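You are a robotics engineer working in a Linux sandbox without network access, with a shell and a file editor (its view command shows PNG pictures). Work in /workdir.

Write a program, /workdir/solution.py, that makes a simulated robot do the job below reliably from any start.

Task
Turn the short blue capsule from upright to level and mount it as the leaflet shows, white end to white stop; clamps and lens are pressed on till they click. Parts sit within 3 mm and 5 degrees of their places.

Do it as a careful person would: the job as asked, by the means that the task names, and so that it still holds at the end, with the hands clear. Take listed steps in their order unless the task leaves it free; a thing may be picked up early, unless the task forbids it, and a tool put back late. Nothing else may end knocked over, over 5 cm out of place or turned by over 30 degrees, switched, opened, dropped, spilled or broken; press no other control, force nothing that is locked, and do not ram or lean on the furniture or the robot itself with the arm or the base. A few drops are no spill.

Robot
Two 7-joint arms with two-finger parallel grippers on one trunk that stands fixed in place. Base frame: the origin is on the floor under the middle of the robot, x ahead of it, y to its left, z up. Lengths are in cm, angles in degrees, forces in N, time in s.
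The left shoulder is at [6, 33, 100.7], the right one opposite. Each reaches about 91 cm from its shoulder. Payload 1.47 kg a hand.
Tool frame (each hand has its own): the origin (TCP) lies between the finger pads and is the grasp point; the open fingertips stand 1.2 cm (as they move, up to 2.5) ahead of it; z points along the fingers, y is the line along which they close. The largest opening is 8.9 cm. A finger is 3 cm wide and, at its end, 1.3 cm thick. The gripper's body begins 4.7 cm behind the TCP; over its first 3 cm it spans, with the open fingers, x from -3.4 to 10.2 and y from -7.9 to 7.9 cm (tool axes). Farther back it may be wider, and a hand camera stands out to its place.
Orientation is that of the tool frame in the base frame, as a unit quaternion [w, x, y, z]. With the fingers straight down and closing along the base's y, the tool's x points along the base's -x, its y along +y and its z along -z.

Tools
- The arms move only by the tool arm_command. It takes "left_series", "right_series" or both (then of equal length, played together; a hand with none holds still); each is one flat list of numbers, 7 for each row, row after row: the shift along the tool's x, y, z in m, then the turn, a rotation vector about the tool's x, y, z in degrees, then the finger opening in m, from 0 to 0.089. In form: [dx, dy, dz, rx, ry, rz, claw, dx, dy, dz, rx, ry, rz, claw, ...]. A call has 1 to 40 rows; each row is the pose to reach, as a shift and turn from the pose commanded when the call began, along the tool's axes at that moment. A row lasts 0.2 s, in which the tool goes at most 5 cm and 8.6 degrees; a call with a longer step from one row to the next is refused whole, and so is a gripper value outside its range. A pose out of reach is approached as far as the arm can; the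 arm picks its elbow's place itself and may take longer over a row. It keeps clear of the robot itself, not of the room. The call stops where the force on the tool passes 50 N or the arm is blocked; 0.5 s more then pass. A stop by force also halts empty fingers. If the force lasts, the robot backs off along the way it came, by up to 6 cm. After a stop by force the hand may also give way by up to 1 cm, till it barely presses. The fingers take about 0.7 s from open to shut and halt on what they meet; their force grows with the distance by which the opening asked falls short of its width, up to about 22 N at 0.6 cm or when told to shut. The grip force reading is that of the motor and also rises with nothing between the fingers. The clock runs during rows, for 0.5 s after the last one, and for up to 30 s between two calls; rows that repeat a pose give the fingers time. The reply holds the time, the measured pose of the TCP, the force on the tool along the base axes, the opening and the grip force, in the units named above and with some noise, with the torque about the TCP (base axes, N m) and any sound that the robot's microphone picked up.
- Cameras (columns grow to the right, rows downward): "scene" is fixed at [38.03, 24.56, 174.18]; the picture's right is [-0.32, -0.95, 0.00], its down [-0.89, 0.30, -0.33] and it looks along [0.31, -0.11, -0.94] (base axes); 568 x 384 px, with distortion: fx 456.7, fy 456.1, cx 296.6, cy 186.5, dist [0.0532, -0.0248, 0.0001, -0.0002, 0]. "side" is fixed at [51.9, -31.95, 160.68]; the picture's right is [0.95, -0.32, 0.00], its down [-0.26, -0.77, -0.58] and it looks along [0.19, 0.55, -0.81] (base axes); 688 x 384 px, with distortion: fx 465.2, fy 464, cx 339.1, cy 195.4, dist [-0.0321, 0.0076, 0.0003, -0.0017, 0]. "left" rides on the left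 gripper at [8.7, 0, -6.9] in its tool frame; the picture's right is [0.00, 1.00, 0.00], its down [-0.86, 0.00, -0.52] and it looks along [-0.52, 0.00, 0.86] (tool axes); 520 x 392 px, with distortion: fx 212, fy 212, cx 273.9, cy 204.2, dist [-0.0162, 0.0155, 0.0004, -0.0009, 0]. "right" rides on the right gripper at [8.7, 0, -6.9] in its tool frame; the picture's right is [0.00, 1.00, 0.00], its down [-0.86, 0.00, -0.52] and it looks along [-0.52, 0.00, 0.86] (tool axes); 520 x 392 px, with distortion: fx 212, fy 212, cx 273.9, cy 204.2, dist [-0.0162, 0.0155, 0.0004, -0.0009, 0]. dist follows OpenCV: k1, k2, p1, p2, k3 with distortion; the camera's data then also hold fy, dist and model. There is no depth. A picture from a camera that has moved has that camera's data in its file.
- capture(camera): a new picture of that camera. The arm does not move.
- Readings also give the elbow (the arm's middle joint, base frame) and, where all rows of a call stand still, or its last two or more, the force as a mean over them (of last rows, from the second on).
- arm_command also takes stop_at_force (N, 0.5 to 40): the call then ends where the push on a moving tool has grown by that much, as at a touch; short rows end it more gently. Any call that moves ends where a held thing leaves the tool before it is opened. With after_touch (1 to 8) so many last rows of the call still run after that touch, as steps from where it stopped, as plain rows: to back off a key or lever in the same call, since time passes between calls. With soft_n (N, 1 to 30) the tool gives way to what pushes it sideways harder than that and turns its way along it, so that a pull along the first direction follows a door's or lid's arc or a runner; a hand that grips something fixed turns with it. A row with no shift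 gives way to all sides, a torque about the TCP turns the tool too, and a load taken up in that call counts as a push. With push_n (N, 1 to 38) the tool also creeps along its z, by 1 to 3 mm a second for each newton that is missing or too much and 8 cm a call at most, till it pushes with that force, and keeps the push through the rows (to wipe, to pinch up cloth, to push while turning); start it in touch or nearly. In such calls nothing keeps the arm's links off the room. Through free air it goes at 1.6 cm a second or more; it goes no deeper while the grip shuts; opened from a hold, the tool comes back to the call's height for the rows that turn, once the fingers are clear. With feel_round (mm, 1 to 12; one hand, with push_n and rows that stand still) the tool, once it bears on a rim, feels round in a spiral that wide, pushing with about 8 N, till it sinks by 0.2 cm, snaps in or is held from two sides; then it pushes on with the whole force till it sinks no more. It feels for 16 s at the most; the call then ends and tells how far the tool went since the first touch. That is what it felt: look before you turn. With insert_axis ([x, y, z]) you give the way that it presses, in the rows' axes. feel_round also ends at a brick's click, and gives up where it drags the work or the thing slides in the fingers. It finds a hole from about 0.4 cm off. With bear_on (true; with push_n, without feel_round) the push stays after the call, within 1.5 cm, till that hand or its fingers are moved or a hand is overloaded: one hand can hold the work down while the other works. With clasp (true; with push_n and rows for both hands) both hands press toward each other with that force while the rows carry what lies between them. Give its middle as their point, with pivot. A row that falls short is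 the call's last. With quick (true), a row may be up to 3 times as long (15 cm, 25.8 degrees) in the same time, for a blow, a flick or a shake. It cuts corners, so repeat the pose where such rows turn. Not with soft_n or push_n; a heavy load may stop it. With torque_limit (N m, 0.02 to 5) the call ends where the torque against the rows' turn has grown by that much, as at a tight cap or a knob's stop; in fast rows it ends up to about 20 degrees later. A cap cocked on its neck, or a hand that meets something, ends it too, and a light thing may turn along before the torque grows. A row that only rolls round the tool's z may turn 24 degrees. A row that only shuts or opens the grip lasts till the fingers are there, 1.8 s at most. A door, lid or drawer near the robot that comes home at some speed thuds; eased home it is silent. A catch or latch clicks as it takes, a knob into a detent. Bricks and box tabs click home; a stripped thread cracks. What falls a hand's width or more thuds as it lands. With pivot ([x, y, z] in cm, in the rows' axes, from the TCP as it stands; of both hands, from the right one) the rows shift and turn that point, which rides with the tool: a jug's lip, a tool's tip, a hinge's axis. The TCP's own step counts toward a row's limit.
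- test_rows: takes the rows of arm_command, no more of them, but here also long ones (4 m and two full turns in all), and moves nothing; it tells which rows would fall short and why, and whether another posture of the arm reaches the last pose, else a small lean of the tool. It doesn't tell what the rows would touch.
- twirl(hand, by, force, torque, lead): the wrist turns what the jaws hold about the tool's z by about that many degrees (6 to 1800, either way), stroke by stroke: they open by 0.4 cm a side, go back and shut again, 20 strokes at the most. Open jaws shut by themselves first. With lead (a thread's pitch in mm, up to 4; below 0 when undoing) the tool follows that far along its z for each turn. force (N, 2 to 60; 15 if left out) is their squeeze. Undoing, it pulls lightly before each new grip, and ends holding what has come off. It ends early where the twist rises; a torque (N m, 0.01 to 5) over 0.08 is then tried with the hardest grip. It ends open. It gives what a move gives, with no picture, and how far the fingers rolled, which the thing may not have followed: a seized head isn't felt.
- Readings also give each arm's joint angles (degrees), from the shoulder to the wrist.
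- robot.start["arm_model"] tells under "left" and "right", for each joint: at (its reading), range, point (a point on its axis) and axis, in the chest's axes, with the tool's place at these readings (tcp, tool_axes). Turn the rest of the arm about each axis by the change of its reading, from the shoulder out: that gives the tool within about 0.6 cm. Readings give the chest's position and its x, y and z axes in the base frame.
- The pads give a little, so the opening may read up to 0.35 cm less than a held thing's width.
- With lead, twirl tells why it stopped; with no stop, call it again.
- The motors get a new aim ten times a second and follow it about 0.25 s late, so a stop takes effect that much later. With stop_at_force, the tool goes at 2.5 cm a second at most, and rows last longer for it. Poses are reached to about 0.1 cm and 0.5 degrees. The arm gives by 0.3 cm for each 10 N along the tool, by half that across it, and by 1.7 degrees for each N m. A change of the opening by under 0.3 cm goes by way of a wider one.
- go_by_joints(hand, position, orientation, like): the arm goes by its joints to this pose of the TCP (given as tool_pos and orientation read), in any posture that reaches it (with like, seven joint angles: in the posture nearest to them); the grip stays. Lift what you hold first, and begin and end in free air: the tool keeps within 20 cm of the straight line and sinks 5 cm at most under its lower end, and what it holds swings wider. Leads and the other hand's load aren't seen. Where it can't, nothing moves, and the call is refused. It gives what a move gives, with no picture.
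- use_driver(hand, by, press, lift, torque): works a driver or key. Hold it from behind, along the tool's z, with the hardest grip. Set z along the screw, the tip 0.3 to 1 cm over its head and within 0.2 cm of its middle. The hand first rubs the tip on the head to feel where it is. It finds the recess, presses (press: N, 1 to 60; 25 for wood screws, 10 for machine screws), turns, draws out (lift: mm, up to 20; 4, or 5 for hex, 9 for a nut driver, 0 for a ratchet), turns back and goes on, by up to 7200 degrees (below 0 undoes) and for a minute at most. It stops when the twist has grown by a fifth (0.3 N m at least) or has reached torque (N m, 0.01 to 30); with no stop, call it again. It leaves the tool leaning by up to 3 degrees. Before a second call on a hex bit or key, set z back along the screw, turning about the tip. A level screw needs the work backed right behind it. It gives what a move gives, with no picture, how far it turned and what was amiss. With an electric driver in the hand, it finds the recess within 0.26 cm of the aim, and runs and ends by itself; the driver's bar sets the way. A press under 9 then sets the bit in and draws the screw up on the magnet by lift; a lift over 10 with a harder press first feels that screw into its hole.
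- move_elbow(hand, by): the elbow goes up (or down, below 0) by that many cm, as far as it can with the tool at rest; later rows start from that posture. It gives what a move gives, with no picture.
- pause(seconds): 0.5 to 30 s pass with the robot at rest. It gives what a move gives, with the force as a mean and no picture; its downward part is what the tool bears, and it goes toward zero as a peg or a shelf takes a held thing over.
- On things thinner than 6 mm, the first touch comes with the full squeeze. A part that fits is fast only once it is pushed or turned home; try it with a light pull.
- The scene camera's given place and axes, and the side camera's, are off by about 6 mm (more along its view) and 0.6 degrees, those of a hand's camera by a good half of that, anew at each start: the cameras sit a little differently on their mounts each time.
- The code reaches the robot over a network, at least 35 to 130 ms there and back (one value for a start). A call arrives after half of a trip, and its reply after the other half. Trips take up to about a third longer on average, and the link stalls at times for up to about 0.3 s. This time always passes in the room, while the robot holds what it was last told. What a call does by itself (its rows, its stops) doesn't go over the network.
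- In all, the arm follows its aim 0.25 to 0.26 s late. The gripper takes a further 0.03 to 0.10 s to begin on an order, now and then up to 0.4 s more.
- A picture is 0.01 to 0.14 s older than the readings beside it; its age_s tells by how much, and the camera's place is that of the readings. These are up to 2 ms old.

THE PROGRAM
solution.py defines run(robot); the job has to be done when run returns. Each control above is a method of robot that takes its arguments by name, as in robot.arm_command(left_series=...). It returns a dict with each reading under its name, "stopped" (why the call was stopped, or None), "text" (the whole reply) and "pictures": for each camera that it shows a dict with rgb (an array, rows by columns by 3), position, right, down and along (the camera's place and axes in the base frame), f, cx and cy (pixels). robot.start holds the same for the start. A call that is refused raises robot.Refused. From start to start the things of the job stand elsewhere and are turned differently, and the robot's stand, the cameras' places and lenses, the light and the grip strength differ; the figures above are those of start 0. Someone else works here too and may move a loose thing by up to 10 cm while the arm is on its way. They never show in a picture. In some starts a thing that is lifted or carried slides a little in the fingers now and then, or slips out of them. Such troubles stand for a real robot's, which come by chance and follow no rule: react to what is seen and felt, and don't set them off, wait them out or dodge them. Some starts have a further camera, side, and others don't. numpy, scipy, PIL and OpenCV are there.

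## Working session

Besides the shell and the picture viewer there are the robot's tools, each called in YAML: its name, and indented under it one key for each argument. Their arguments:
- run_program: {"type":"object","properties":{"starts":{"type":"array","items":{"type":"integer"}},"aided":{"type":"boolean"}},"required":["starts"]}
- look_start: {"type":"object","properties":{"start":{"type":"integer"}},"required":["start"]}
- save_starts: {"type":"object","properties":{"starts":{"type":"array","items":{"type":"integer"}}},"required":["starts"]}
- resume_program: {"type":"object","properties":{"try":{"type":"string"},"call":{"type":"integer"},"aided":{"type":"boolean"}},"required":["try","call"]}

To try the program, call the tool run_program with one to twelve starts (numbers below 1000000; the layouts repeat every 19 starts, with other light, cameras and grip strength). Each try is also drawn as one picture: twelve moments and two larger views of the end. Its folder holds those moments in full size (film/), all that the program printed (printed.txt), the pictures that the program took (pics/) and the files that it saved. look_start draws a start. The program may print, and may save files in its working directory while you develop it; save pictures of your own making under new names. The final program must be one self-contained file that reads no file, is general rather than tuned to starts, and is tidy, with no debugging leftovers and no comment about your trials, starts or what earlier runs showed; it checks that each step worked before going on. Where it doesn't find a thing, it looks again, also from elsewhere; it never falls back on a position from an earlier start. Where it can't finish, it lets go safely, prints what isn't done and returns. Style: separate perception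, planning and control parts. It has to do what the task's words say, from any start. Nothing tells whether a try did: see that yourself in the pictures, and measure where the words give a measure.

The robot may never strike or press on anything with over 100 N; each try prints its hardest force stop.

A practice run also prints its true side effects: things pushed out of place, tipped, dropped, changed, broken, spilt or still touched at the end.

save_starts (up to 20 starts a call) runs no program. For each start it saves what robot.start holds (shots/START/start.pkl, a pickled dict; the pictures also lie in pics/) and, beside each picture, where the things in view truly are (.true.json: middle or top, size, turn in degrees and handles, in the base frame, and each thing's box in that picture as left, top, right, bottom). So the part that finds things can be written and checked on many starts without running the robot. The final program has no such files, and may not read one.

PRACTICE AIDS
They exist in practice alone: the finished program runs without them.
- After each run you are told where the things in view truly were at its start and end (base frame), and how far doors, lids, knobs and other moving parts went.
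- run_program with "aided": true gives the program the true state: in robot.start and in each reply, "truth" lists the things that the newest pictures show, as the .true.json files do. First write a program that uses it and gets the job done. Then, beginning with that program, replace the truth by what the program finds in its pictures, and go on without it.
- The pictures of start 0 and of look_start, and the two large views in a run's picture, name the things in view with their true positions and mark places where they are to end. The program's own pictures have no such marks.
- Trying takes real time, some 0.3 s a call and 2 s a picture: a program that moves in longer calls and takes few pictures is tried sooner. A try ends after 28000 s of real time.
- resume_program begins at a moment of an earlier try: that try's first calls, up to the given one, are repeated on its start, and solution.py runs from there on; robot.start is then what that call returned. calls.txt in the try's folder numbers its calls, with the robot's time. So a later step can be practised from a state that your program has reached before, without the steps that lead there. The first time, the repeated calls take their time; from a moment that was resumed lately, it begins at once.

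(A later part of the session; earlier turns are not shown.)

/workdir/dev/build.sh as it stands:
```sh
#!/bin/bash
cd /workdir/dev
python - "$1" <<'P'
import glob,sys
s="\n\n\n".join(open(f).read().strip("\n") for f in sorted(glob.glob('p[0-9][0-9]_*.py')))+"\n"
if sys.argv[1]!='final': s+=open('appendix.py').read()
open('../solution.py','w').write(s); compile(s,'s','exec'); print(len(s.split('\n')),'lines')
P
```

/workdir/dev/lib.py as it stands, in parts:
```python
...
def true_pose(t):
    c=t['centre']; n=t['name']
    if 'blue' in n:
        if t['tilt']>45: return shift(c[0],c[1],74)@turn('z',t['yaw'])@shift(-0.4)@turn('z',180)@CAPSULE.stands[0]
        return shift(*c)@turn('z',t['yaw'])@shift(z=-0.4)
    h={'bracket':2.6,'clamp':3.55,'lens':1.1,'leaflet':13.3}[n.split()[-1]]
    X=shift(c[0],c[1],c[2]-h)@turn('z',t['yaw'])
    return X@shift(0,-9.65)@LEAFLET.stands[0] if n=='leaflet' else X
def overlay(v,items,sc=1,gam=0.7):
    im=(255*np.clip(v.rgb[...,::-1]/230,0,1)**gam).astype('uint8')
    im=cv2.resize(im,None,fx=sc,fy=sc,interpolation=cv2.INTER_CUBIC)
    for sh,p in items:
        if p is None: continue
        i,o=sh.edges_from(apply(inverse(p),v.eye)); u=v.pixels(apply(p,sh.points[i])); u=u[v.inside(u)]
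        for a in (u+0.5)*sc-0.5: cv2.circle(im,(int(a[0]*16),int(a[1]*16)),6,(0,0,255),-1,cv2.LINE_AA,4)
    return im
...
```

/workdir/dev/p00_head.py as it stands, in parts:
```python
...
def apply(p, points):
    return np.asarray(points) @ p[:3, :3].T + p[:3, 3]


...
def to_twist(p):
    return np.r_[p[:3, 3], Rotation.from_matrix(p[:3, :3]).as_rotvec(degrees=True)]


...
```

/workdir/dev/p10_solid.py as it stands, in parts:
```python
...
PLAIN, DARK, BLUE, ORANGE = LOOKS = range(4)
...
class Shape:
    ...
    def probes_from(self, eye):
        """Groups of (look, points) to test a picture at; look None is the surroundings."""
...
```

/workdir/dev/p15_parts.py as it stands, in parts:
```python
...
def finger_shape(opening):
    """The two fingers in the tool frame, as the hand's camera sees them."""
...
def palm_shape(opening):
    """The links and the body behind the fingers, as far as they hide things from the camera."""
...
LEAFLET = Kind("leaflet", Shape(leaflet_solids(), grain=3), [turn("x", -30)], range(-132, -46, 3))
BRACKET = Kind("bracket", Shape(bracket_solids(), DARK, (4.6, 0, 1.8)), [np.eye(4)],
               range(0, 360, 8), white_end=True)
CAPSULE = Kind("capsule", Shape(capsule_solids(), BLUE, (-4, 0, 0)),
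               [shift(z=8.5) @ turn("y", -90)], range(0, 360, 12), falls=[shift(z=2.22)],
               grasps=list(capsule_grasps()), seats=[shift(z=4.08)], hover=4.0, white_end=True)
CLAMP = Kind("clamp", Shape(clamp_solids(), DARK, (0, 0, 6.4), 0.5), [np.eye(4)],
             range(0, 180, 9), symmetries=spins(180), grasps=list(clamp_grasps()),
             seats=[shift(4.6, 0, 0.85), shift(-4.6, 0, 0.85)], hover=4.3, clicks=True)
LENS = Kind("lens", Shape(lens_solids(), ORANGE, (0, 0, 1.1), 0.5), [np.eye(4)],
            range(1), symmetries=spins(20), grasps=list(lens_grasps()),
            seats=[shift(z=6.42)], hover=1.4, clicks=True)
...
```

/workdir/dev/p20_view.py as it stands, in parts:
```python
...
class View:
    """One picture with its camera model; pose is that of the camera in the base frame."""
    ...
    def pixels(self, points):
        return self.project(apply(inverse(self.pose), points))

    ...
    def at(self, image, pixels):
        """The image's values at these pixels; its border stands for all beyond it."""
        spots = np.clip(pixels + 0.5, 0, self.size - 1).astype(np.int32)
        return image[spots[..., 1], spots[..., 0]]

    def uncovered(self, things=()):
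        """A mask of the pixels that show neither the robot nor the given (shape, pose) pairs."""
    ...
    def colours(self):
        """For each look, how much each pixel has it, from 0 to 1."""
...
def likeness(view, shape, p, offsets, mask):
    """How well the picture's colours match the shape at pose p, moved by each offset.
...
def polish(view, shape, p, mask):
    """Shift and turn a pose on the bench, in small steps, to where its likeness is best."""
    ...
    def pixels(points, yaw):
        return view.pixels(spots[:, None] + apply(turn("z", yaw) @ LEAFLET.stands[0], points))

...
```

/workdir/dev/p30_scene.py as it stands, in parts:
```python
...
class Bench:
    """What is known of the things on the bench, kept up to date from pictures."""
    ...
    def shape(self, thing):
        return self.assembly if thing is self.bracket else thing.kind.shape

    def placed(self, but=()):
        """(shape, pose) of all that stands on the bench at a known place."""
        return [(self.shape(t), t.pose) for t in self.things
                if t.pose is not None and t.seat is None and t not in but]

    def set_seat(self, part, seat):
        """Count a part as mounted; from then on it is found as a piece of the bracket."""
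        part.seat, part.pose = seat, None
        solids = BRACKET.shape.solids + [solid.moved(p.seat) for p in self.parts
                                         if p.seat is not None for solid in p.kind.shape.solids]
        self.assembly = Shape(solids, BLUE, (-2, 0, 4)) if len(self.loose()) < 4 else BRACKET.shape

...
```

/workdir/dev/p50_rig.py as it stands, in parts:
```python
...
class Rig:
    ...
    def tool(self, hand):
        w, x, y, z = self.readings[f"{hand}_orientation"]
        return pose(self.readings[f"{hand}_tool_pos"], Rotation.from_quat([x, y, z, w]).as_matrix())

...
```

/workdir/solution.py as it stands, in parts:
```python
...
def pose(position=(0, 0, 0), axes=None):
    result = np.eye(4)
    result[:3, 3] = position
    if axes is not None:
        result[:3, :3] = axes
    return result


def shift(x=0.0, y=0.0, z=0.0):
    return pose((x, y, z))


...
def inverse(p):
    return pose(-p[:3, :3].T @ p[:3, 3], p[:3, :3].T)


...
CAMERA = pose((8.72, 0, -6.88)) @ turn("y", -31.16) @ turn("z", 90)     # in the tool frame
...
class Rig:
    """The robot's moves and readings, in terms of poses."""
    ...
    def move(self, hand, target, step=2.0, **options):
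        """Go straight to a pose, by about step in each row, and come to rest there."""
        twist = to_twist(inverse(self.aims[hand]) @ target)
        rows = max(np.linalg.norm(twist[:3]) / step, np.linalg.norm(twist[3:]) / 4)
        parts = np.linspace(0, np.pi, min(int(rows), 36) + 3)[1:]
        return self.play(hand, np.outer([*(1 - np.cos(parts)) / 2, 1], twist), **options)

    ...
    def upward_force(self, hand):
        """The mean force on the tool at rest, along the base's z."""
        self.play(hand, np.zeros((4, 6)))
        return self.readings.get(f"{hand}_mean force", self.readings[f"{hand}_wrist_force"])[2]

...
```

```bash
cd /workdir; cut -c1-230 runs/015_start13/printed.txt | head -130
```

```text
== overview
   #1 t=1.8 r goj  at [ 47.11 -31.69 106.56] e[-0.07  0.02  0.03] F[0.2, -0.3, 0.1] w8.89 q[ 39 -17 -32 116  -9  78 -95]  
   #2 t=3.6 r goj  at [ 43.64 -47.93 107.48] e[-0.01  0.03 -0.07] F[-0.3, -0.3, -0.4] w8.89 q[ -2 -16 -16 115  -5  79 -47]  
   #3 t=5.6 r goj  at [ 34.4  -61.28 107.31] e[-0.05  0.06 -0.03] F[-0.6, 0.0, 0.4] w8.89 q[-43 -15  -2 115   0  80   1]  
   #4 t=7.5 l goj  at [ 41.56  30.22 109.45] e[ 0.02  0.06 -0.02] F[0.6, -0.1, 0.0] w8.9 q[ 25 -25 -15 119  -7  85 -93]  
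   #5 t=9.3 l goj  at [ 41.56  46.05 108.73] e[-0.02  0.08  0.03] F[-0.2, -0.3, -0.4] w8.9 q[-10 -20  -8 117  -4  82 -46]  
   #6 t=11.3 l goj  at [ 34.5   61.48 107.28] e[ 0.05  0.02 -0.06] F[0.0, -0.6, 0.1] w8.9 q[-42 -15  -2 115  -1  80   1]  
  look 0 scene 0.0s 
  look 1 side 0.0s 
    detect bracket 0.66 [62.91 -8.74 74.  ] ERR [-0.42 -0.22  0.    0.    0.    1.5 ] tilt0 4.4s
    detect bracket 0.72 [61.91 -9.74 74.  ] ERR [ 0.83 -0.88  0.    0.    0.   -0.  ] tilt0 4.3s
    detect capsule 0.92 [ 66.4 -32.4  82.5] ERR [   0.      0.11    0.12 -165.5    -0.     -0.  ] tilt90 0.2s
    detect capsule 0.89 [ 65.4 -33.   82.5] ERR [  0.    -0.82   0.82 133.     0.     0.  ] tilt90 1.0s
    detect clamp 0.98 [73.  20.8 74. ] ERR [0.31 0.89 0.05 0.   0.   1.5 ] tilt0 0.7s
    detect clamp 0.98 [72.4 19.4 74. ] ERR [-1.16  0.48  0.05  0.    0.    0.  ] tilt0 1.0s
    detect clamp 0.98 [58.6 13.8 74. ] ERR [ 0.6   0.23  0.05  0.    0.   -1.5 ] tilt0 0.2s
    detect clamp 0.93 [58.2 12.6 74. ] ERR [-0.42  0.98  0.05  0.    0.   -1.5 ] tilt0 0.5s
    detect lens 0.90 [80.8 19.8 74. ] ERR [-0.5  1.   0.   0.   0.  -0. ] tilt0 0.0s
    detect lens 0.96 [80.2 18.2 74. ] ERR [-1.13 -0.54  0.    0.    0.   -0.  ] tilt0 0.0s
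== sweep
== inspect
   #9 t=27.7 r goj  at [ 45.3  -40.54 106.67] e[ 0.03  0.05 -0.03] F[-0.2, -0.1, -0.4] w8.89 q[-10 -33  -1 138   0  53   0]  
   #10 t=29.2 r goj  at [ 41.29 -18.32 106.39] e[-0.03 -0.03  0.01] F[0.8, 0.9, -0.7] w8.89 q[ 22 -50   1 161   1  26  -1]  
   #11 t=30.6 r goj  at [ 47.34 -15.9   98.31] e[ 0.06 -0.08 -0.08] F[0.3, -0.4, 0.2] w8.89 q[ 22 -25   0 160   1   1  -1]  
   #12 t=31.9 r goj  at [ 49.66 -14.87  88.23] e[ 0.03 -0.03 -0.15] F[-0.2, 0.8, -0.4] w8.89 q[ 24   0  -2 159   0 -23   0]  
   #13 t=33.2 r rows3  at [ 49.64 -14.87  88.26] e[ 0.01 -0.03 -0.12] F[0.1, -0.6, 0.1] w8.89   
    mount [ 0.01 -0.16 -0.26  0.07 -0.09 -0.02] 0.86
  look 2 right 0.8s [ 0.01 -0.16 -0.26  0.07 -0.09 -0.02]
    detect bracket 0.83 [62.88 -9.07 74.  ] ERR [-0.09 -0.15  0.    0.    0.   -0.  ] tilt0 1.6s
    refine bracket [62.98 -9.05 73.93] d [-0.05  0.09 -0.07  0.6 ] 0.84 ERR [-0.14 -0.06 -0.07  0.18  0.1   0.6 ] tilt0
== inspect
   #15 t=37.7 r goj  at [ 47.4  -15.83  98.4 ] e[0.09 0.03 0.03] F[0.1, 0.5, -0.5] w8.89 q[ 22 -25   0 160   2   1  -1]  
   #16 t=39.1 r goj  at [ 41.31 -18.23 106.33] e[-0.04  0.01  0.01] F[0.1, 0.5, -0.1] w8.89 q[ 22 -50   1 161   1  25  -1]  
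   #17 t=40.6 r goj  at [ 49.72 -24.14  98.96] e[-0.05 -0.03  0.  ] F[0.0, -0.6, -0.3] w8.89 q[ 12 -24  -1 164  -1 -12   0]  
   #18 t=42.2 r goj  at [ 50.84 -32.58  91.56] e[-0.  0.  0.] F[1.3, 0.4, 0.8] w8.89 q[  2   1  -2 168  -1 -48   0]  
   #19 t=43.5 r rows3  at [ 50.85 -32.55  91.58] e[0.01 0.03 0.02] F[0.1, -0.3, 0.3] w8.89   
    mount [-0.02 -0.17 -0.25 -0.01  0.02 -0.07] 0.87
  look 3 right 0.9s [-0.   -0.17 -0.26  0.03 -0.03 -0.05]
    detect capsule 0.96 [ 66.6 -33.   82.5] ERR [   0.     -0.37   -0.29 -173.     -0.     -0.  ] tilt90 1.0s
    refine capsule [ 66.4  -32.76  82.68] d [ 0.18 -0.18 -0.25  0.26] 0.71 ERR [   0.18   -0.22   -0.02 -175.74    0.4    -0.11] tilt90
Trying again: no grasp reaches the capsule.
   #21 t=48.6 r rows4  at [ 50.77 -32.58  95.61] e[-0.07  0.    0.11] F[0.5, -0.6, -0.4] w8.89   
Trying again: no grasp reaches the capsule.
Trying again: no grasp reaches the capsule.
Trying again: no grasp reaches the capsule.
Trying again: no grasp reaches the capsule.
Trying again: no grasp reaches the capsule.
ROUTE clamp left g1 c=0.0 q=[ 25  24  -2  89  -7  73 -48] at [58.6 13.8 74. ] -> left g1 c=0.6 q=[ 28  48   3  53   7  76 102] at [64.28 -4.64 74.79] SEAT 2.5s
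== take
   #22 t=61.5 r goj  at [ 46.87 -32.58 103.49] e[-0.01 -0.02 -0.05] F[-0.8, -0.4, 0.3] w8.89 q[  1 -41   0 172   1 -10  -1]  
   #23 t=63.4 r goj  at [ 46.81 -49.36 103.67] e[-0.01 -0.03  0.16] F[-0.1, -0.1, 0.8] w8.89 q[-20 -28  -2 143  -1  35   1]  
   #24 t=65.1 r goj  at [ 34.42 -61.19 107.42] e[-0.03  0.15  0.08] F[0.1, 0.1, 0.2] w8.89 q[-42 -15  -2 115   0  80   0]  
   #25 t=66.8 l goj  at [54.65 43.31 99.77] e[ 0.08 -0.16 -0.04] F[-0.5, -0.2, 0.4] w8.9 q[ -9   7  -2 103  -4  74 -23]  
   #26 t=68.4 l goj  at [59.09 12.43 88.34] e[ 0.07  0.04 -0.25] F[0.3, -0.3, -0.3] w8.9 q[ 26  28  -3  91  -7  67 -47]  
   #27 t=69.5 l rows1  at [59.06 12.44 88.68] e[0.04 0.05 0.09] F[-0.5, 0.4, -1.0] w5.22   
   #28 t=70.7 l rows3  at [59.06 12.44 88.67] e[0.04 0.05 0.08] F[-0.2, -0.4, 0.3] w5.22   
    mount [ 0.31 -0.05  0.1   0.07  0.02 -0.01] 0.90
  look 4 left 0.9s [ 0.31 -0.05  0.1   0.07  0.02 -0.01]
    detect clamp 0.92 [59.  13.6 74. ] ERR [ 0.29 -0.09  0.05  0.    0.    3.  ] tilt0 0.4s
    refine clamp [59.03 13.54 73.82] d [-0.07 -0.   -0.18 -3.06] 0.88 ERR [ 0.22 -0.1  -0.13 -0.11  0.03 -0.06] tilt0
    detect clamp 0.93 [73.4 20.  74. ] ERR [-0.06  0.08  0.05  0.    0.    1.5 ] tilt0 0.3s
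    refine clamp [73.63 20.18 73.82] d [ 0.29 -0.07 -0.18 -1.52] 0.89 ERR [ 0.22  0.01 -0.13 -0.2  -0.1  -0.02] tilt0
   #30 t=74.2 l rows4  at [59.28 12.64 85.58] e[-0.02  0.01  0.12] F[0.1, 0.2, -0.4] w5.22   
    mount [ 0.3  -0.05  0.11  0.07  0.03 -0.  ] 0.94
  look 5 left 0.8s [ 0.31 -0.05  0.11  0.07  0.03 -0.01]
    refine clamp [59.05 13.53 73.82] d [-0.02 -0.02 -0.    0.04] 0.00 ERR [ 9.2  -0.    2.07 -0.12 -0.01 39.98] tilt90
    detect clamp 0.00 None  0.0s
    detect clamp 0.62 [56.01  5.34 74.  ] ERR [  0.47  -0.26   2.25   0.     0.   -66.5 ] tilt90 0.8s
    refine clamp [55.86  5.29 73.91] d [-0.15 -0.04 -0.09  2.18] 0.11 ERR [  0.37  -0.13   2.16  -0.06   0.05 -64.32] tilt90
Trying again: the clamp is no longer where it was.
   #32 t=78.8 l rows9  at [59.6  11.68 91.43] e[-0.    0.04  0.06] F[0.5, -0.6, -0.7] w5.22   
   #33 t=80.5 l rows5  at [59.56 11.48 95.69] e[-0.04 -0.16  0.02] F[0.1, 0.5, -0.3] w5.22   
== overview
   #34 t=82.2 l goj  at [ 54.39  43.38 103.28] e[-0.16  0.1  -0.05] F[-0.2, 0.3, -0.7] w5.22 q[ -1   6 -10  98  -2  79 -24]  
   #35 t=84.0 l goj  at [ 34.45  61.34 107.3 ] e[ 0.   -0.12 -0.04] F[-1.2, -0.1, 0.1] w5.22 q[-44 -15  -1 115   0  80   0]  
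  look 6 scene 0.0s 
  look 7 side 0.0s 
    detect clamp 0.68 [94.  54.2 74. ] ERR [ 39.48   5.59   0.05   0.     0.   -54.  ] tilt0 0.3s
    detect clamp 0.60 [ 52.  -62.6  74. ] ERR [-51.88 -43.19   2.75   0.     0.    56.5 ] tilt90 0.8s
    detect lens 0.91 [81.  19.4 74. ] ERR [-0.28  0.61  0.    0.    0.   -0.  ] tilt0 0.0s
    detect lens 0.94 [81.2 18.8 74. ] ERR [-0.1  -0.01  0.    0.    0.    0.  ] tilt0 0.0s
== sweep
ROUTE clamp left g2 c=0.0 q=[14 43  0 62 -9 71 68] at [73.63 20.18 73.82] -> left g2 c=0.6 q=[ 28  48   3  53   7  76 -78] at [64.28 -4.64 74.79] SEAT 2.0s
== take
   #38 t=90.2 l goj  at [ 59.4   49.64 101.29] e[-0.04  0.17  0.08] F[0.2, 1.1, -0.3] w5.22 q[-16  14   1  92  -6  72  35]  
   #39 t=91.8 l goj  at [72.65 19.24 88.53] e[0.   0.19 0.13] F[0.4, -1.0, 0.2] w5.22 q[ 15  44  -1  69 -10  64  70]  
   #40 t=93.4 l rows1  at [72.63 19.07 88.38] e[-0.02  0.02 -0.02] F[0.6, -0.4, 0.4] w5.22   
   #41 t=94.6 l rows3  at [72.63 19.07 88.37] e[-0.02  0.02 -0.03] F[-0.2, 0.4, 0.6] w5.22   
    mount [ 0.3  -0.05  0.11  0.08  0.05  0.01] 0.97
  look 8 left 0.7s [ 0.3  -0.05  0.11  0.07  0.03 -0.  ]
    refine clamp [73.41 20.23 73.79] d [-0.11  0.2  -0.02 -0.17] 0.90 ERR [ 0.12  0.21 -0.16  0.02 -0.2  -0.2 ] tilt0
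    detect lens 0.90 [81.2 19.  74. ] ERR [-0.12  0.19  0.    0.    0.   -0.  ] tilt0 0.0s
    refine lens [81.24 19.04 73.94] d [ 0.03  0.04 -0.06  0.  ] 0.65 ERR [-0.09  0.23 -0.06 -0.01 -0.01 -0.  ] tilt0
   #43 t=97.1 l rows4  at [72.81 19.33 85.48] e[ 0.03 -0.12  0.06] F[-0.2, -0.4, -0.1] w5.22   
    mount [ 0.3  -0.04  0.11  0.08  0.07  0.02] 1.00
  look 9 left 0.7s [ 0.3  -0.05  0.11  0.07  0.04  0.01]
    refine clamp [73.44 20.11 73.88] d [-0.07 -0.09  0.09  0.17] 0.89 ERR [ 0.05  0.12 -0.07  0.26 -0.32 -0.03] tilt0
   #45 t=100.2 l rows4 {'stop_at_force': 6} at [73.15 19.69 82.54] e[-0.02 -0.02 -0.02] F[0.1, -0.1, 0.4] w5.22   
   #46 t=102.0 l rows1  at [73.14 19.69 82.55] e[-0.03 -0.02 -0.01] F[0.7, 0.0, -0.5] w2.83   
   #47 t=104.8 l rows11  at [73.17 19.63 93.27] e[ 0.   -0.08  0.01] F[0.6, 0.1, -0.2] w2.83   
  look 10 left 0.0s 
    grip clamp d [0.   0.01 0.03 0.16 0.33 0.15] 0.90 ERR [-0.11 -0.12 -0.1  -0.28  0.63 -0.14] tilt0 0.1s
== mount
   #49 t=107.7 l goj  at [69.82  7.26 92.95] e[-0.05 -0.17  0.02] F[0.4, 0.5, 0.0] w2.83 q[21 46  2 56 -2 74 -5]  
   #50 t=110.0 l goj  at [64.46 -4.31 93.19] e[ 0.08 -0.11 -0.01] F[0.2, -0.6, -0.6] w2.83 q[ 28  50   3  51   7  78 -78]  
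   #51 t=111.3 l rows3  at [64.42 -4.35 93.17] e[ 0.04 -0.15 -0.03] F[0.3, -0.3, -0.2] w2.83   
  look 11 left 0.0s 
    grip clamp d [ 0.09  0.    0.03  0.02 -0.84  0.17] 0.92 ERR [ 0.13  0.09 -0.02 -0.07 -0.89 -0.75] tilt1 0.1s
    refine bracket [62.96 -9.18 73.99] d [ 0.12  0.02  0.06 -0.45] 0.89 ERR [-0.01 -0.04 -0.01  0.01 -0.06  0.16] tilt0
   #53 t=113.2 l rows4  at [64.43 -4.21 90.34] e[-0.04  0.02  0.  ] F[-0.8, 0.3, -0.4] w2.83   
  look 12 left 0.0s 
    grip clamp d [ 0.03  0.   -0.01  0.02 -0.21  0.01] 0.92 ERR [ 0.11  0.08 -0.09 -0.21  0.06 -0.83] tilt1 0.1s
    refine bracket [62.95 -9.13 73.93] d [-0.04 -0.02 -0.06 -0.02] 0.90 ERR [-0.05 -0.06 -0.07 -0.04 -0.09  0.13] tilt0
   #55 t=115.1 l rows4  at [64.41 -4.2  87.9 ] e[-0.07 -0.04  0.14] F[-0.3, 0.1, 0.7] w2.83   
  look 13 left 0.0s 
    grip clamp d [ 0.01  0.   -0.   -0.   -0.11  0.02] 0.91 ERR [ 0.09  0.12 -0.13 -0.17 -0.06 -0.77] tilt0 0.1s
    refine bracket [62.81 -9.12 73.98] d [ 0.03 -0.15  0.05  0.09] 0.92 ERR [-0.02 -0.21 -0.02 -0.09 -0.11  0.23] tilt0
   #57 t=116.9 l rows3  at [64.35 -4.03 87.85] e[0.01 0.1  0.05] F[0.3, -0.8, -0.5] w2.83   
  look 14 left 0.0s 
    grip clamp d [ 0.01 -0.   -0.   -0.04 -0.05  0.07] 0.89 ERR [ 0.06 -0.04 -0.03  0.16  0.15 -0.81] tilt1 0.1s
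    refine bracket [63.   -9.12 74.04] d [-0.05  0.19  0.06  0.03] 0.89 ERR [-0.07 -0.02  0.04 -0.05 -0.07  0.25] tilt0
   #59 t=118.6 l rows3  at [64.5  -4.23 87.77] e[-0.02 -0.09 -0.09] F[0.4, -0.1, 0.6] w2.83   
   #60 t=120.1 l rows4  at [64.49 -4.23 87.78] e[-0.03 -0.09 -0.08] F[1.2, 0.8, 0.0] w2.83   
    fz 0.01
   #61 t=123.5 l rows16 {'stop_at_force': 4} at [64.56 -4.17 83.53] e[ 0.04 -0.03  0.47] F[-1.7, -0.1, 0.9] w2.83  stopped in row 14 (left hand): the force on the tool changed by as much as was asked; the commanded pose now l ['he
   LOWER = -0.029368395714598705
   #62 t=125.0 l rows4  at [64.57 -4.17 83.53] e[0.01 0.   0.  ] F[-2.3, -1.1, 0.5] w2.83   
    fz 0.56
   #63 t=126.5 l rows4  at [64.57 -4.17 83.53] e[0.01 0.   0.  ] F[-2.1, -1.6, 0.1] w2.83   
    fz 0.45
```

View /workdir/runs/015_start13/film.png

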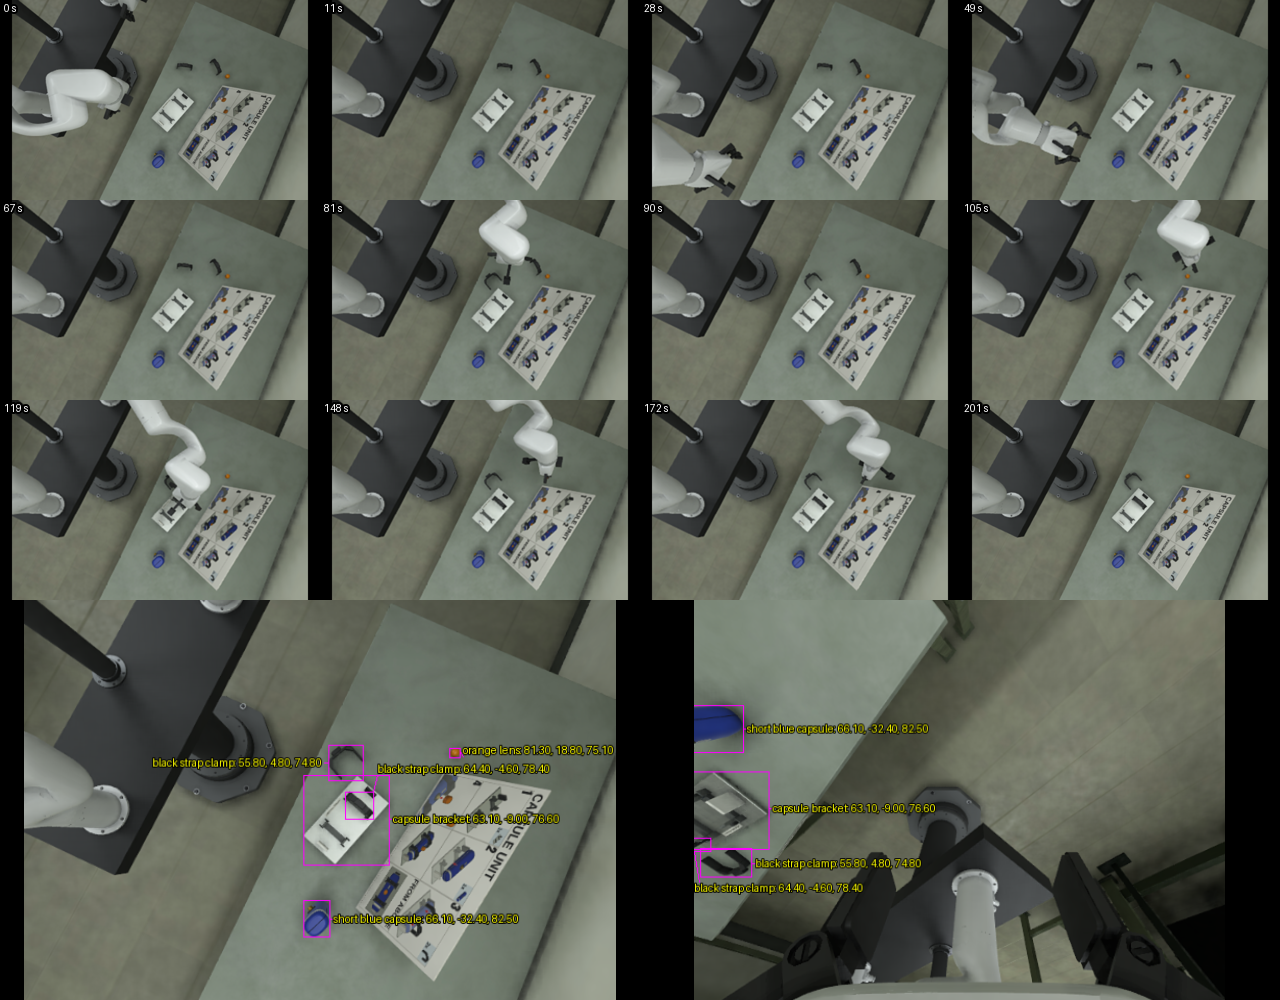

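```bash
cd /workdir/dev; export OMP_NUM_THREADS=1 OPENBLAS_NUM_THREADS=1; cat >> lib.py <<'E'

KINDS={k.name:k for k in (LEAFLET,BRACKET,CAPSULE,CLAMP,LENS)}
def load_log(n):
    return pickle.load(open(glob.glob(f'/workdir/runs/{int(n):03d}_*/log.pkl')[0],'rb'))
def view_of(e):
    v=View(dict(right=e['pose'][:3,0],down=e['pose'][:3,1],along=e['pose'][:3,2],position=e['pose'][:3,3],f=e['focal'][0],fy=e['focal'][1],cx=e['centre'][0],cy=e['centre'][1],dist=e['lens'],rgb=e['rgb']))
    v.arms=e['arms']; v.tool=e['tool']
    if e['tool'] is not None:
        o=round(e['width'],1); v.own=[(finger_shape(o),v.tool),(palm_shape(o),v.tool)]
        if e['load']: v.own.append((KINDS[e['load'][0]].shape,v.tool@e['load'][1]))
    return v
def bench_of(e):
    b=Bench()
    for t,(n,p,c,seat) in zip(b.things,e['things']):
        t.pose,t.seen_close=p,c
        if seat is not None: b.set_seat(t,min(t.kind.seats,key=lambda s:np.abs(s-seat).sum()))
    return b
def show(n,idx,out='/workdir/m1.png',sc=1,cols=3,ov=True):
    L=load_log(n); ims=[]
    for i in idx:
        e=L[i]; v=view_of(e); b=bench_of(L[min(i+1,len(L)-1)])
        im=overlay(v,(b.placed()+v.own[2:]) if ov else [],sc); cv2.putText(im,f'{n}:{i}',(4,16),0,0.5,(0,255,255),1); ims.append(im)
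    h=max(i.shape[0] for i in ims); w=max(i.shape[1] for i in ims)
    ims=[cv2.copyMakeBorder(i,0,h-i.shape[0],0,w-i.shape[1],0) for i in ims]; cols=min(cols,len(ims))
    ims+=[ims[0]*0]*(-len(ims)%cols)
    cv2.imwrite(out,np.vstack([np.hstack(ims[k:k+cols]) for k in range(0,len(ims),cols)]))
E
cat > sh.py <<'E'
exec(open('/workdir/dev/lib.py').read())
a=[x for x in sys.argv[2:] if x.isdigit()]
show(sys.argv[1],list(map(int,a)),sc=2 if 'x2' in sys.argv else 1,ov='raw' not in sys.argv,cols=2 if len(a)==4 or 'x2' in sys.argv else 3)
E
python sh.py 15 2 3 4 5 6 13; python - <<'E'
exec(open('lib.py').read())
L=load_log(15)
for i in range(8,16): print(i,L[i]['tool'][:3,3], to_twist(L[i]['tool'])[3:])
E
ls ../runs/015_start13/pics | head -8; cat ../runs/015_start13/pics/*13*.json | head -c 900
```

```text
8 [72.57 19.13 88.32] [-158.12  -75.64  -14.  ]
9 [72.75 19.44 85.52] [-158.2   -75.64  -13.87]
10 [73.15 19.8  93.23] [-157.93  -75.28  -14.09]
11 [64.37 -4.14 93.24] [ 102.98 -137.81    8.41]
12 [64.41 -4.1  90.25] [ 102.33 -137.14    9.54]
13 [64.26 -4.02 87.8 ] [ 102.43 -137.05    9.49]
14 [64.37 -3.97 87.9 ] [ 102.27 -136.7     9.35]
15 [77.91 18.42 87.24] [-19.41 159.01   3.65]
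000_left.json
000_left.png
000_right.json
000_right.png
000_scene.json
000_scene.png
000_side.json
000_side.pngcat: '../runs/015_start13/pics/*13*.json': No such file or directory
```

View /workdir/m1.png

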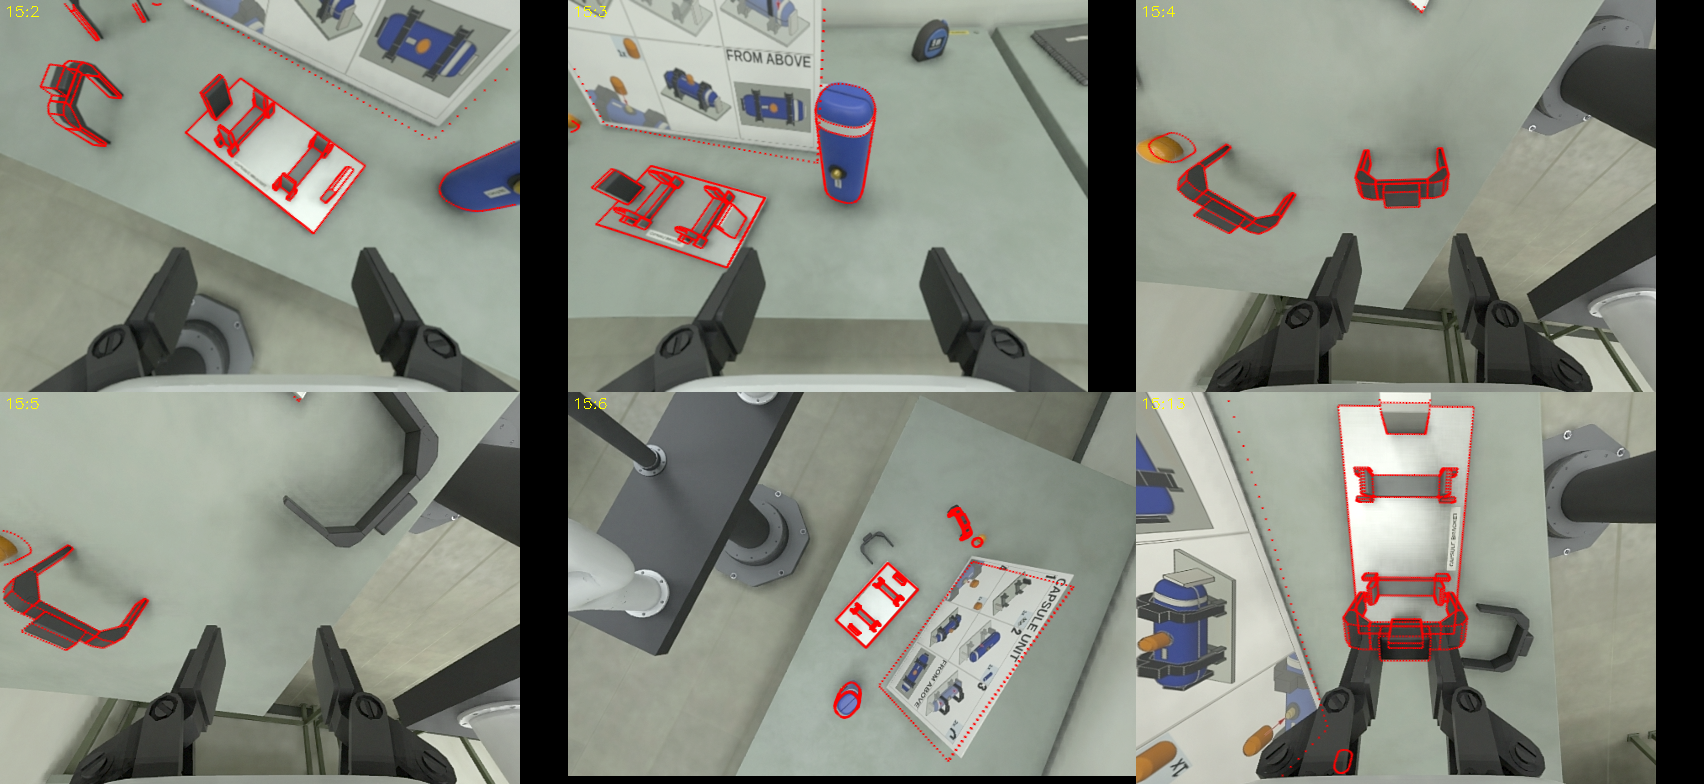

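```bash
cd /workdir/runs/015_start13; ls pics | tail -12; for f in $(ls pics/*left.json | tail -8 | head -3); do cat $f | tr -d ' \n' | cut -c1-900; echo; done; sed -n 50,60p calls.txt | cut -c1-200; cd /workdir/dev;  python - <<'E'
exec(open('lib.py').read())
L=load_log(15)
v=view_of(L[3]); np.set_printoptions(linewidth=250)
print(v.bench_colour); print(v.rgb[166:184:2,262:280:2].astype(int).reshape(9,-1))
E
```

```text
070_left.json
070_left.png
072_left.json
072_left.png
092_left.json
092_left.png
099_left.json
099_left.png
101_left.json
101_left.png
104_left.json
104_left.png
{"position":[62.28,-11.3,101.47],"right":[-0.959,0.2836,0.0029],"down":[0.2647,0.8914,0.3681],"along":[0.1017,0.3538,-0.9298],"f":212.0,"cx":273.9,"cy":204.2,"fy":212.0,"dist":[-0.0162,0.0155,0.0004,-0.0009,0],"model":"radial","age_s":0.028}

{"position":[62.34,-11.09,98.63],"right":[-0.9586,0.2848,0.0009],"down":[0.2671,0.8982,0.3492],"along":[0.0986,0.335,-0.9371],"f":212.0,"cx":273.9,"cy":204.2,"fy":212.0,"dist":[-0.0162,0.0155,0.0004,-0.0009,0],"model":"radial","age_s":0.018}

{"position":[62.21,-11.01,96.18],"right":[-0.959,0.2834,0.0016],"down":[0.266,0.8984,0.3493],"along":[0.0975,0.3354,-0.937],"f":212.0,"cx":273.9,"cy":204.2,"fy":212.0,"dist":[-0.0162,0.0155,0.0004,-0.0009,0],"model":"radial","age_s":0.046}

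50 110.0 s go_by_joints
51 111.3 s arm_command
52 111.5 s capture
53 113.2 s arm_command
54 113.4 s capture
55 115.1 s arm_command
56 115.3 s capture
57 116.9 s arm_command
58 117.0 s capture
59 118.6 s arm_command
60 120.1 s arm_command
[110. 123. 109.]
[[ 17  22  32  17  20  23  16  20  22  15  18  26  18  23  38  18  26  54  21  32  72  21  32  78  21  33  80]
 [ 16  20  21  17  18  14  22  21  10  23  21   8  18  18  11  16  18  23  19  25  45  22  31  67  22  33  79]
 [ 16  19  19  35  32  18  57  49  14 109  97  47  85  76  38  25  22   8  17  19  19  20  25  42  21  31  68]
 [ 29  31  34  55  49  21 108  95  39 175 158  84 127 112  53  61  54  23  19  19  11  16  18  21  16  23  47]
 [ 45  46  57  71  63  31 104  92  37 128 113  47 119 105  49  60  53  21  21  20  12  16  18  18  16  22  42]
 [ 40  44  66  72  69  50  75  67  26  83  74  26  79  70  28  44  41  20  19  20  16  15  19  25  22  29  57]
 [ 30  39  76  45  49  65  67  65  52  72  67  38  63  61  41  31  34  34  19  24  38  21  27  53  26  37  76]
 [ 29  40  82  28  38  77  53  59  77 102 106  97  77  82  75  74  81  92  25  34  67  26  37  78  25  38  83]
 [ 30  41  83  28  40  82  48  58  81 105 112 108  73  79  70  94 101 106  27  37  72  25  37  82  26  39  85]]
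```

```bash
cd /workdir/dev; cat > mk.sh <<'E'
#!/bin/bash
# build with a test tail
cd /workdir/dev; ./build.sh >/dev/null; cat $1 >> ../solution.py
E
chmod +x mk.sh; cat > x1.py <<'E'
def run(robot):
    rig=Rig(robot); h='left'; rig.claws[h]=0
    def cam():
        r=robot.capture(camera=h); v=View(r['pictures'][h]); t=v.pose@inverse(CAMERA)
        print('   cam-tool',t[:3,3]-rig.tool(h)[:3,3],to_twist(inverse(rig.tool(h))@t)[3:],r['pictures'][h]['age_s'],list(r))
    for k in range(3):
        rig.move(h,shift(0,0,1.0)@rig.aims[h])
        for i in range(3): cam()
        rig.upward_force(h); cam(); cam()
E
./mk.sh x1.py
```

```text
(no output)
```

resume_program:
  try: "015_start13"
  call: 57

```text
start 13: the program ran to its end; ended at 129 s after 21 calls; force stops 0; side effects: cm strap0 is still touched; picture: runs/016_start13/film.png
truly, at the start (base frame, cm): capsule bracket middle [63.0, -9.2, 76.6], turned -107.0 degrees; short blue capsule middle [66.1, -32.4, 82.5], turned 158.0 degrees; black strap clamp middle [73.5, 20.0, 77.5], turned -129.0 degrees; black strap clamp middle [59.0, 13.3, 77.5], turned -72.0 degrees; orange lens middle [81.3, 18.8, 75.1], turned -56.0 degrees
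truly, at the end (base frame, cm): capsule bracket middle [63.0, -9.2, 76.6], turned -107.0 degrees; short blue capsule middle [66.1, -32.4, 82.5], turned 158.0 degrees; black strap clamp middle [64.2, -4.6, 85.7], turned 74.0 degrees; black strap clamp middle [55.8, 4.8, 74.8], turned 47.0 degrees; orange lens middle [81.3, 18.8, 75.1], turned -56.0 degrees; leaflet middle [87.2, -8.8, 87.3], turned -99.0 degrees
   #1 t=118.9 l rows3  at [64.22 -4.19 88.86] e[-0.15  0.04  0.13] F[-0.2, -0.1, -0.6] w2.8   
   cam-tool [ 0.02  0.24 -0.07] [-0.01  0.06 -0.1 ] 0.037 ['stopped', 'text', 'taken', 'pictures']
   cam-tool [ 0.02  0.24 -0.07] [-0.01  0.06 -0.1 ] 0.037 ['stopped', 'text', 'taken', 'pictures']
   cam-tool [ 0.02  0.24 -0.07] [-0.    0.06 -0.1 ] 0.039 ['stopped', 'text', 'taken', 'pictures']
   #2 t=120.9 l rows4  at [64.22 -4.19 88.86] e[-0.15  0.04  0.13] F[-0.6, 0.0, 0.1] w2.8   
    fz -0.15
   cam-tool [ 0.02  0.25 -0.07] [-0.01  0.05 -0.1 ] 0.041 ['stopped', 'text', 'taken', 'pictures']
   cam-tool [ 0.02  0.24 -0.07] [-0.01  0.05 -0.1 ] 0.017 ['stopped', 'text', 'taken', 'pictures']
   #3 t=122.6 l rows3  at [64.27 -4.2  89.75] e[-0.1   0.03  0.02] F[-0.8, 0.1, -0.1] w2.8   
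   cam-tool [-0.06  0.21 -0.01] [ 0.08  0.16 -0.06] 0.019 ['stopped', 'text', 'taken', 'pictures']
   cam-tool [-0.06  0.2  -0.01] [ 0.08  0.16 -0.06] 0.042 ['stopped', 'text', 'taken', 'pictures']
   cam-tool [-0.06  0.2  -0.01] [ 0.08  0.16 -0.06] 0.041 ['stopped', 'text', 'taken', 'pictures']
   #4 t=124.6 l rows4  at [64.27 -4.2  89.75] e[-0.1   0.03  0.02] F[-0.8, 0.0, -1.2] w2.8   
    fz -0.4
   cam-tool [-0.06  0.21 -0.01] [ 0.08  0.15 -0.06] 0.046 ['stopped', 'text', 'taken', 'pictures']
   cam-tool [-0.06  0.21 -0.01] [ 0.08  0.16 -0.06] 0.049 ['stopped', 'text', 'taken', 'pictures']
   #5 t=126.2 l rows3  at [64.28 -4.15 90.81] e[-0.09  0.08  0.08] F[-0.1, 0.1, 0.5] w2.8   
   cam-tool [ 0.04  0.23 -0.13] [ 0.01  0.12 -0.01] 0.028 ['stopped', 'text', 'taken', 'pictures']
   cam-tool [ 0.04  0.23 -0.14] [ 0.01  0.12 -0.01] 0.02 ['stopped', 'text', 'taken', 'pictures']
   cam-tool [ 0.04  0.23 -0.14] [ 0.01  0.11 -0.  ] 0.047 ['stopped', 'text', 'taken', 'pictures']
   #6 t=128.1 l rows4  at [64.28 -4.15 90.8 ] e[-0.09  0.08  0.07] F[0.3, -0.3, 0.2] w2.8   
    fz -0.28
   cam-tool [ 0.04  0.23 -0.13] [ 0.01  0.11 -0.  ] 0.028 ['stopped', 'text', 'taken', 'pictures']
   cam-tool [ 0.04  0.23 -0.13] [ 0.01  0.11 -0.01] 0.031 ['stopped', 'text', 'taken', 'pictures']
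```

```bash
cd /workdir/dev; export OMP_NUM_THREADS=1 OPENBLAS_NUM_THREADS=1; python - <<'E'
exec(open('lib.py').read())
L=load_log(15); e=L[3]; v=view_of(e); b=bench_of(e); th=b.parts[0]
t=[t for t in e['truth'] if 'blue' in t['name']][0]; print(t); T=true_pose(t)
mask=v.uncovered(b.placed(but=[th,b.leaflet]))
print(likeness(v,CAPSULE.shape,T,np.zeros((1,3)),mask), polish(v,CAPSULE.shape,T,mask)[0])
for look,pts in CAPSULE.shape.probes_from(tuple(apply(inverse(T),v.eye))):
    sp=v.pixels(apply(T,pts)); print(look,len(pts),v.at(v.colours[BLUE if look is None else look],sp).mean(),v.at(mask,sp).mean())
c=v.colours; cv2.imwrite('../m1.png',cv2.resize(np.hstack([np.dstack([c[BLUE],c[DARK],c[ORANGE]])[60:230,200:360]*255,overlay(v,[(CAPSULE.shape,T)])[60:230,200:360]]),None,fx=4,fy=4,interpolation=0))
E
```

```text
{'name': 'short blue capsule', 'centre': [66.1, -32.4, 82.5], 'size': [17.0, 5.6, 5.2], 'yaw': 158.0, 'tilt': 90, 'foot_top_z': [74.0, 91.0]}
[0.93] 1.0554577806033194
0 20 0.92259866 1.0
1 12 0.4455886 1.0
2 79 0.9216338 1.0
3 17 0.3912077 1.0
None 79 0.0 1.0[ WARN:0@1.072] global loadsave.cpp:1063 imwrite_ Unsupported depth image for selected encoder is fallbacked to CV_8U.
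```

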